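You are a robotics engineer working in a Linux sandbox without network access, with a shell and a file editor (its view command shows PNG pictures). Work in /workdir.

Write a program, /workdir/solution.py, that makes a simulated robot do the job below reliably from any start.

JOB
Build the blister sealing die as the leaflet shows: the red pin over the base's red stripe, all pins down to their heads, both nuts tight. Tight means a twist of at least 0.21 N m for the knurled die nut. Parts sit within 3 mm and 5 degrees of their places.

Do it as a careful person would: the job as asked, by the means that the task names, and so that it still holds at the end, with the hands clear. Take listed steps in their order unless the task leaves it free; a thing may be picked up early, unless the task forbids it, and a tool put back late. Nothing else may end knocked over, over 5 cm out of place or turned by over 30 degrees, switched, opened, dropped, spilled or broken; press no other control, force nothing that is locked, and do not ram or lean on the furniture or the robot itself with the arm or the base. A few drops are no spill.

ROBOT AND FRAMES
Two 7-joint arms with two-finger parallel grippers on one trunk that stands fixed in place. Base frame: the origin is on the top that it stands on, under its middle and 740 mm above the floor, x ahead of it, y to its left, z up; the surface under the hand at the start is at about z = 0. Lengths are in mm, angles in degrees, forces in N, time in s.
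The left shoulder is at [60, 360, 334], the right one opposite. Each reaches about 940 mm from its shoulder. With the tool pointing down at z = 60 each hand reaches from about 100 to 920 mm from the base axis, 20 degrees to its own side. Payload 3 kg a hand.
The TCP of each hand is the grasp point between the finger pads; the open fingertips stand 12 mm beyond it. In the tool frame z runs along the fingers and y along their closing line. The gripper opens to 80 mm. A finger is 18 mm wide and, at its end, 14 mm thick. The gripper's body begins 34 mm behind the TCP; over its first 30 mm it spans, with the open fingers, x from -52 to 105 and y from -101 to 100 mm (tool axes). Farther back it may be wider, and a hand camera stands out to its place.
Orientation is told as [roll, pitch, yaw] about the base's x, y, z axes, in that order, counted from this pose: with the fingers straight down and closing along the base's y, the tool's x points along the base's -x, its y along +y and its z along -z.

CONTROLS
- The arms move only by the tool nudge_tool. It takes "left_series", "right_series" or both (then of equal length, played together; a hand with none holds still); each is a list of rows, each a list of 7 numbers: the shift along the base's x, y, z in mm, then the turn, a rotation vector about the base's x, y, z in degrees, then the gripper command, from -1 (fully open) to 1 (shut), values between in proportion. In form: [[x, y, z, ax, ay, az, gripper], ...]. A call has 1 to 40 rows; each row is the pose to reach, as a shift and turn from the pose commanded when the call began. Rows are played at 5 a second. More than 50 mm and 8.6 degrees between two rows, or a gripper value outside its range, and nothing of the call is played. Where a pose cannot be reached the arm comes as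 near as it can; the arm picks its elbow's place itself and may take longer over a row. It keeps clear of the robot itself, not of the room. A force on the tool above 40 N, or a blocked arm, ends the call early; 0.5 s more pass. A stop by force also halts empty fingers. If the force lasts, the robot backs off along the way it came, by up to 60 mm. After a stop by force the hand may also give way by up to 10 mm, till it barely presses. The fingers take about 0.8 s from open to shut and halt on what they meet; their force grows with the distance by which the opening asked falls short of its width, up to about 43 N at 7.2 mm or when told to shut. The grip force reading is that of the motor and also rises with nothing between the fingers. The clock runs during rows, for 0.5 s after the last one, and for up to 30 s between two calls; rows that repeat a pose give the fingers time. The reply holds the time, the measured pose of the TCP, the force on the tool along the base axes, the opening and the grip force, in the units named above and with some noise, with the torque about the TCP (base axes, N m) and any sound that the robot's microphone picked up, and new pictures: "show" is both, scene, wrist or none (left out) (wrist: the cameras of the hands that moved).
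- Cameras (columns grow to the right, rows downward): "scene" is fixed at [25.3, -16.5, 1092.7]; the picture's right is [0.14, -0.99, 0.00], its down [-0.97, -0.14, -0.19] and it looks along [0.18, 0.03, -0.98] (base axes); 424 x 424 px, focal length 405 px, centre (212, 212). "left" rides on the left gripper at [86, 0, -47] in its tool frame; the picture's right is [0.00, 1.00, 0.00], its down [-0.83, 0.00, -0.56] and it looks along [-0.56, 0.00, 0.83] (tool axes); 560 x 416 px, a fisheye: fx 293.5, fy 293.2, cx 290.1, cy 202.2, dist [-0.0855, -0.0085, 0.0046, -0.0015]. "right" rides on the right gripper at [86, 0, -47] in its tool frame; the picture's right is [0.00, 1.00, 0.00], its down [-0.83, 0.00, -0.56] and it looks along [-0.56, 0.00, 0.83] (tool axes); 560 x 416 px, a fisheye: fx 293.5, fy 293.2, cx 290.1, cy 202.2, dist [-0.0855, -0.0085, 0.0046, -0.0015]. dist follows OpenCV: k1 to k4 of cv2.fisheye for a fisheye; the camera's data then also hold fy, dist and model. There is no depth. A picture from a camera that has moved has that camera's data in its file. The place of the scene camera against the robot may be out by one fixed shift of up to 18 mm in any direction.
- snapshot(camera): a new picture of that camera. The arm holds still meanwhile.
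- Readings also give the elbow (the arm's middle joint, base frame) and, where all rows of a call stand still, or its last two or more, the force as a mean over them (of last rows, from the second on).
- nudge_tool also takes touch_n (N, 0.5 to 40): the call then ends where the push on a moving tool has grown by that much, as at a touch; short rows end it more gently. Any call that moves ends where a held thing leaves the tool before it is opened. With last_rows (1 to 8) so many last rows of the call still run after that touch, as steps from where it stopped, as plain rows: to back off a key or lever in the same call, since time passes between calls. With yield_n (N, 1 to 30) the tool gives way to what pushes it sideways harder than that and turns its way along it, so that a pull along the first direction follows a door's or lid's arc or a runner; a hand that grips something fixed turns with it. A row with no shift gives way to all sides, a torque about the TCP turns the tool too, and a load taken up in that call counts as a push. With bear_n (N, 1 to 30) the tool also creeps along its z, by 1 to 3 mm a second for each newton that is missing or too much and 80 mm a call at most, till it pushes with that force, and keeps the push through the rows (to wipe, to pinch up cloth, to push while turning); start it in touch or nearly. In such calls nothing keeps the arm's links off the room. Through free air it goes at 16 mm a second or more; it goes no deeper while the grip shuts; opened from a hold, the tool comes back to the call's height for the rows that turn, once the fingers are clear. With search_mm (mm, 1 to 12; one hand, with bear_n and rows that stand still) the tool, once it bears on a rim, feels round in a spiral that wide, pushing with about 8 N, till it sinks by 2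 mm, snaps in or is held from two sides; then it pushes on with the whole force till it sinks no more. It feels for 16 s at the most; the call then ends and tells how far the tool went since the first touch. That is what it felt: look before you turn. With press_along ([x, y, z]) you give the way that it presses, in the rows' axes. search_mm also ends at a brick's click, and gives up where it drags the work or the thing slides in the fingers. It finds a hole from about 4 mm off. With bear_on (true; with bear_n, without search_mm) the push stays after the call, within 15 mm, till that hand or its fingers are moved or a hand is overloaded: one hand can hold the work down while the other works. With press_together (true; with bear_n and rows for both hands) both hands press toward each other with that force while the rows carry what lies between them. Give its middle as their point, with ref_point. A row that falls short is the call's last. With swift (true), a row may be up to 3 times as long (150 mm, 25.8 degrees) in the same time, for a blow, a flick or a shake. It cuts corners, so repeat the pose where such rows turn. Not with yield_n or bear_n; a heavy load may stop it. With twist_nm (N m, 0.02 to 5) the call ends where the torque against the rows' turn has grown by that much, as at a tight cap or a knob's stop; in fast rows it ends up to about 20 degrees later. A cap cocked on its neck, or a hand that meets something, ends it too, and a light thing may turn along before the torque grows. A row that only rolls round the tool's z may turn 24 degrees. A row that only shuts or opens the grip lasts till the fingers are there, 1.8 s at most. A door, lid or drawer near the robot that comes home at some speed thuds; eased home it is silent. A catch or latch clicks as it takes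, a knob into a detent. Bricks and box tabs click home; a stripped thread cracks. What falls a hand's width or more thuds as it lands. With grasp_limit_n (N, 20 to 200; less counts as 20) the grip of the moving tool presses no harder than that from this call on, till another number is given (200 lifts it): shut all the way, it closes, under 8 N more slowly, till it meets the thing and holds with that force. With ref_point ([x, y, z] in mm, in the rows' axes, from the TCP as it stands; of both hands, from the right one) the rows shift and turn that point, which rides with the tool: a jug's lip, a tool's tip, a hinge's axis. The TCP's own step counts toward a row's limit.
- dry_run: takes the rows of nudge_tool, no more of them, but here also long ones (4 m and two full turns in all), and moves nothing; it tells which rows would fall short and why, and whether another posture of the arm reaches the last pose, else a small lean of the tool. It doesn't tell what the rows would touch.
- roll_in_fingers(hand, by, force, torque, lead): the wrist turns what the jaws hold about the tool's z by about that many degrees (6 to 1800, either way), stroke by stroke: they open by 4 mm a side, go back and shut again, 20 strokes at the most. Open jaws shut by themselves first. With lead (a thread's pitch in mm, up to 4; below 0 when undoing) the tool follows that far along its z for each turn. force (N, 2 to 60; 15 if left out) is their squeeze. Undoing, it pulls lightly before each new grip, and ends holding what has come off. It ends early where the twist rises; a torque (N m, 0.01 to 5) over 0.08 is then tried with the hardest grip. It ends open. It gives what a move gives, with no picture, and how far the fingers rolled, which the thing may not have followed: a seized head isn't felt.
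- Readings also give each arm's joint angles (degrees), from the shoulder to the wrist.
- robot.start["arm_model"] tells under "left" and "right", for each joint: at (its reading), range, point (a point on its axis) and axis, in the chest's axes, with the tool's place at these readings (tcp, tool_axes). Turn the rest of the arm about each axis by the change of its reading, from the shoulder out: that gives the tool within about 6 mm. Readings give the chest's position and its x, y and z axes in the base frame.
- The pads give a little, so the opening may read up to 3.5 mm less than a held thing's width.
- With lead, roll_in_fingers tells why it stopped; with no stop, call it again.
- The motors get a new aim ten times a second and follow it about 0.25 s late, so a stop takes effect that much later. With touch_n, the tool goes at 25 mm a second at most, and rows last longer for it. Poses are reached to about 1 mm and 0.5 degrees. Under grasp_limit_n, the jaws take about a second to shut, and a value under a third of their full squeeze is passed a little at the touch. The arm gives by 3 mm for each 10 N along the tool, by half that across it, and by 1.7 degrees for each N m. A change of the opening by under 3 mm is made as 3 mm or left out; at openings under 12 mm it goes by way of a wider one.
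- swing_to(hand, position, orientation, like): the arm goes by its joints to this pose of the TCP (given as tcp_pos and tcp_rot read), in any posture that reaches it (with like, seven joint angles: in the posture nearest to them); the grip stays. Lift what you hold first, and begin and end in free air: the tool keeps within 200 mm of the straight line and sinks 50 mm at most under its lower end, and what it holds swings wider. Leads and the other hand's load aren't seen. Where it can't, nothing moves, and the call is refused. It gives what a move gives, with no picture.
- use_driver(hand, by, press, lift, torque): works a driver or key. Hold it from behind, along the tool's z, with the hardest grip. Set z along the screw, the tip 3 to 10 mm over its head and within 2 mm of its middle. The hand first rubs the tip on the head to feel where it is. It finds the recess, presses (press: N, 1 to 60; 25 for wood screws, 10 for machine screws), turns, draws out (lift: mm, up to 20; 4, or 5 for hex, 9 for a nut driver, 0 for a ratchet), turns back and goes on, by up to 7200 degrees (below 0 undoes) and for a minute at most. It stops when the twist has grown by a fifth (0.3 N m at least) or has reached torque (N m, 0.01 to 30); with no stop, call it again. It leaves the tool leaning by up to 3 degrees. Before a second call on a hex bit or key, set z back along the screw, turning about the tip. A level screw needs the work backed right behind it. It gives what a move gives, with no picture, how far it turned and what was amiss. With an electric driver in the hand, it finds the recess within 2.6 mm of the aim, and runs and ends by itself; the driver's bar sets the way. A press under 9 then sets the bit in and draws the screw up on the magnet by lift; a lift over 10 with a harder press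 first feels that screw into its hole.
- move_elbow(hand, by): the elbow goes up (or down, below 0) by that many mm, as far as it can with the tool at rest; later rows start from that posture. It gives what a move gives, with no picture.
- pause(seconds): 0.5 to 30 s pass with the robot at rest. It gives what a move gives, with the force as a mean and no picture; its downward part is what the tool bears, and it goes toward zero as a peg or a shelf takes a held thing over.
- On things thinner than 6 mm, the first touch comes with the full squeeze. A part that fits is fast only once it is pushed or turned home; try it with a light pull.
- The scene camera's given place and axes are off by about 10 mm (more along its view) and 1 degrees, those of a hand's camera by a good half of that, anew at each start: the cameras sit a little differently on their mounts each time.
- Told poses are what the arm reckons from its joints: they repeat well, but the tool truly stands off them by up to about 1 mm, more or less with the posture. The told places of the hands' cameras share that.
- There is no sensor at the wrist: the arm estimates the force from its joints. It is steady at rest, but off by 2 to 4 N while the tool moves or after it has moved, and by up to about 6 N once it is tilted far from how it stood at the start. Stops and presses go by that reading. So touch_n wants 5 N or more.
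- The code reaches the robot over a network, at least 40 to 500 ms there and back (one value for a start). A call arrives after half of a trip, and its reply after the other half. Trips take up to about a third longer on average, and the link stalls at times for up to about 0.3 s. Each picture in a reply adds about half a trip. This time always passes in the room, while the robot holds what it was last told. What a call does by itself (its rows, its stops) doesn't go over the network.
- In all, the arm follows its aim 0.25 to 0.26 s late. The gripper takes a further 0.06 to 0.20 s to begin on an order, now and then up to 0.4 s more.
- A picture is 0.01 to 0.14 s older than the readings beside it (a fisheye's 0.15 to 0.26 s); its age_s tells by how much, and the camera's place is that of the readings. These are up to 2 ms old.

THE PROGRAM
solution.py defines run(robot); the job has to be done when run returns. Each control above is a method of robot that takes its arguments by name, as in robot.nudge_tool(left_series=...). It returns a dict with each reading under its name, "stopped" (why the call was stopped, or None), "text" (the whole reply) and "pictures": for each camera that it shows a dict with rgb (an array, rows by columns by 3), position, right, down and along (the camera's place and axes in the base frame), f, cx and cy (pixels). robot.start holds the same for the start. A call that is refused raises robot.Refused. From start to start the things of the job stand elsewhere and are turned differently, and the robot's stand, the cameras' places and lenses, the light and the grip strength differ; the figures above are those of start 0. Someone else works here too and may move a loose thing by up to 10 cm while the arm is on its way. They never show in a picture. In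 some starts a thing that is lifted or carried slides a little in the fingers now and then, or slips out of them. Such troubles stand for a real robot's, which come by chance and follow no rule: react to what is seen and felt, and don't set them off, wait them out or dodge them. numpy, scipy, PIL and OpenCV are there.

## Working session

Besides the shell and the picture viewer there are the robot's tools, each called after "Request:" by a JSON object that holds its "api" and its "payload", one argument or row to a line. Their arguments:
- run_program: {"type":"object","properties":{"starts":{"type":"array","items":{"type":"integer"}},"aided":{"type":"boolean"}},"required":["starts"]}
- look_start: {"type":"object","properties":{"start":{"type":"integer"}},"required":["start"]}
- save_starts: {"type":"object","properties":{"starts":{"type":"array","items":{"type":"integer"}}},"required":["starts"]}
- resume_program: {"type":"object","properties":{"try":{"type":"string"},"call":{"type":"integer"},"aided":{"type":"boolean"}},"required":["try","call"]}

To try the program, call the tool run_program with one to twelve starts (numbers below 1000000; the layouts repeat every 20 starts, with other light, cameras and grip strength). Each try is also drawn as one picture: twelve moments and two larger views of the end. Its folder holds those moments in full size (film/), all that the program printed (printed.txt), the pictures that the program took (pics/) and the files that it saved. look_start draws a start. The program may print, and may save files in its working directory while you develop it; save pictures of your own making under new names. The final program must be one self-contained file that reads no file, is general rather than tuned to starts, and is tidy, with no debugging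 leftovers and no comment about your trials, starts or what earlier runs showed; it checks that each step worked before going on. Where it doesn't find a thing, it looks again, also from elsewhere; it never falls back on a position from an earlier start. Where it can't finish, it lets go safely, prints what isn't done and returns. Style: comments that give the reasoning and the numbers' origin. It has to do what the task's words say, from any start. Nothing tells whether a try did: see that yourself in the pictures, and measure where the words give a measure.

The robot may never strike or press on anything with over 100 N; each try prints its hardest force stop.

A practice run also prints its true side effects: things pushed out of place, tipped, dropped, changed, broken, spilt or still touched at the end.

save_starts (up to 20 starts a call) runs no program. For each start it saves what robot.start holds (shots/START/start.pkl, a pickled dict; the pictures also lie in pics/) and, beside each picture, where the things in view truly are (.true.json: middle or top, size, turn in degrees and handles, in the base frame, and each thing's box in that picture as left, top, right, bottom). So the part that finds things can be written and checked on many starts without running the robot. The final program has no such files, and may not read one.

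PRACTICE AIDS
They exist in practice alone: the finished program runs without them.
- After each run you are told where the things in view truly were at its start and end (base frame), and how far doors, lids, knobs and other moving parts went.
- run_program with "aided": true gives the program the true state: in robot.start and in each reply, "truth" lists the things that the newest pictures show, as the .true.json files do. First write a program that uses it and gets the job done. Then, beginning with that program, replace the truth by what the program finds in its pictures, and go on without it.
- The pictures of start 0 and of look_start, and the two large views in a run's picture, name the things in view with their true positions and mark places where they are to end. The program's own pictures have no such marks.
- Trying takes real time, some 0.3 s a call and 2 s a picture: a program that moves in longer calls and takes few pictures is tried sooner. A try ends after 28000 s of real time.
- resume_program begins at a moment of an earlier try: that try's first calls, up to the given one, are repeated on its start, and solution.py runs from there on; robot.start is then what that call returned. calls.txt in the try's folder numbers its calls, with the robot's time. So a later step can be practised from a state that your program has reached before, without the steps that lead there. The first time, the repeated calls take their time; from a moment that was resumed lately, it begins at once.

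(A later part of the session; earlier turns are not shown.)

View /workdir/v/a.png

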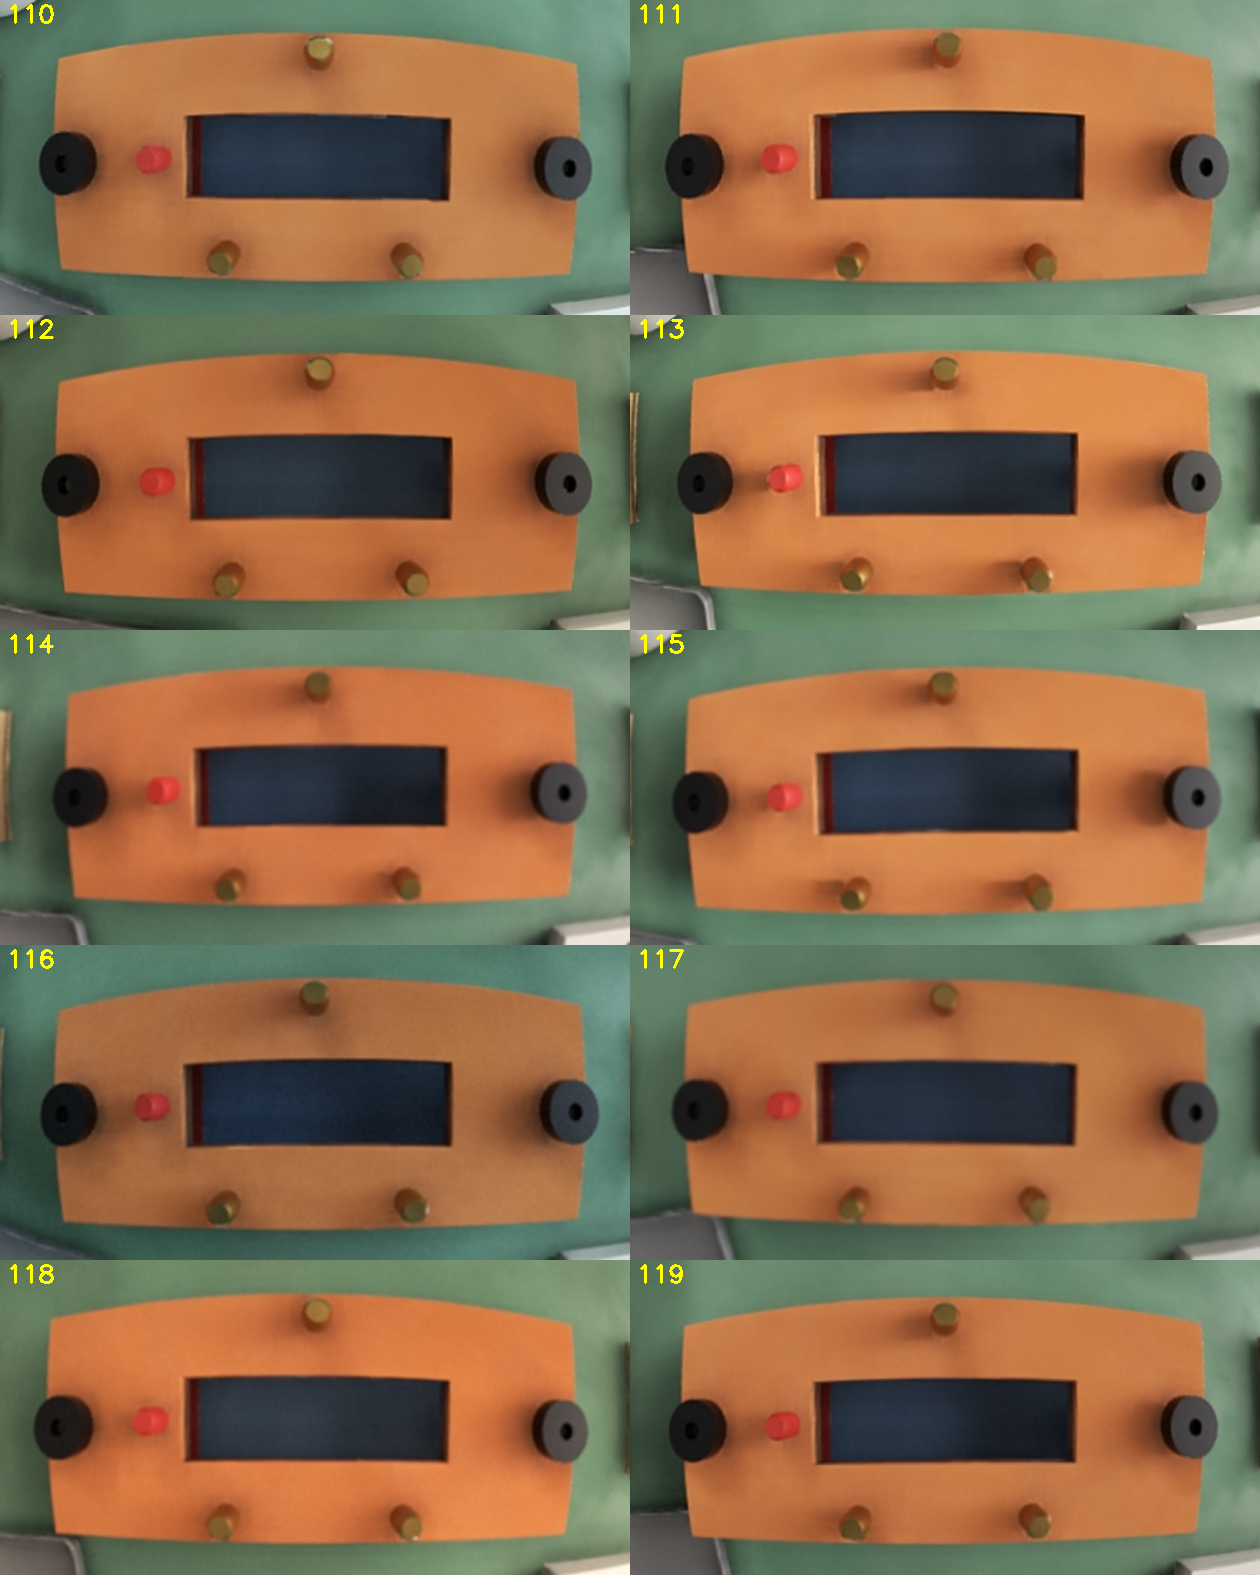

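View /workdir/runs/038_start114/film.png

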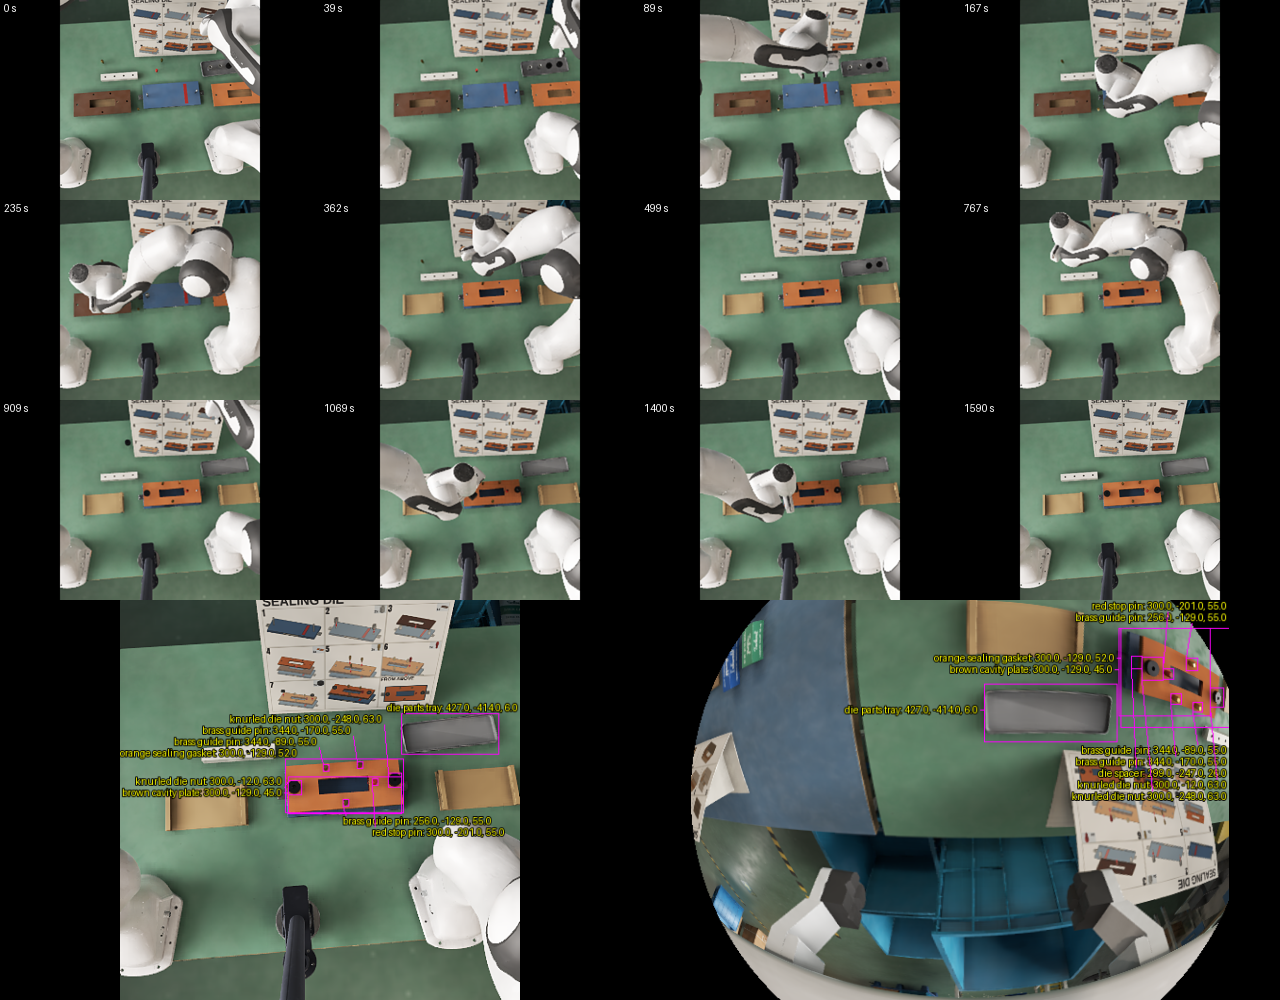

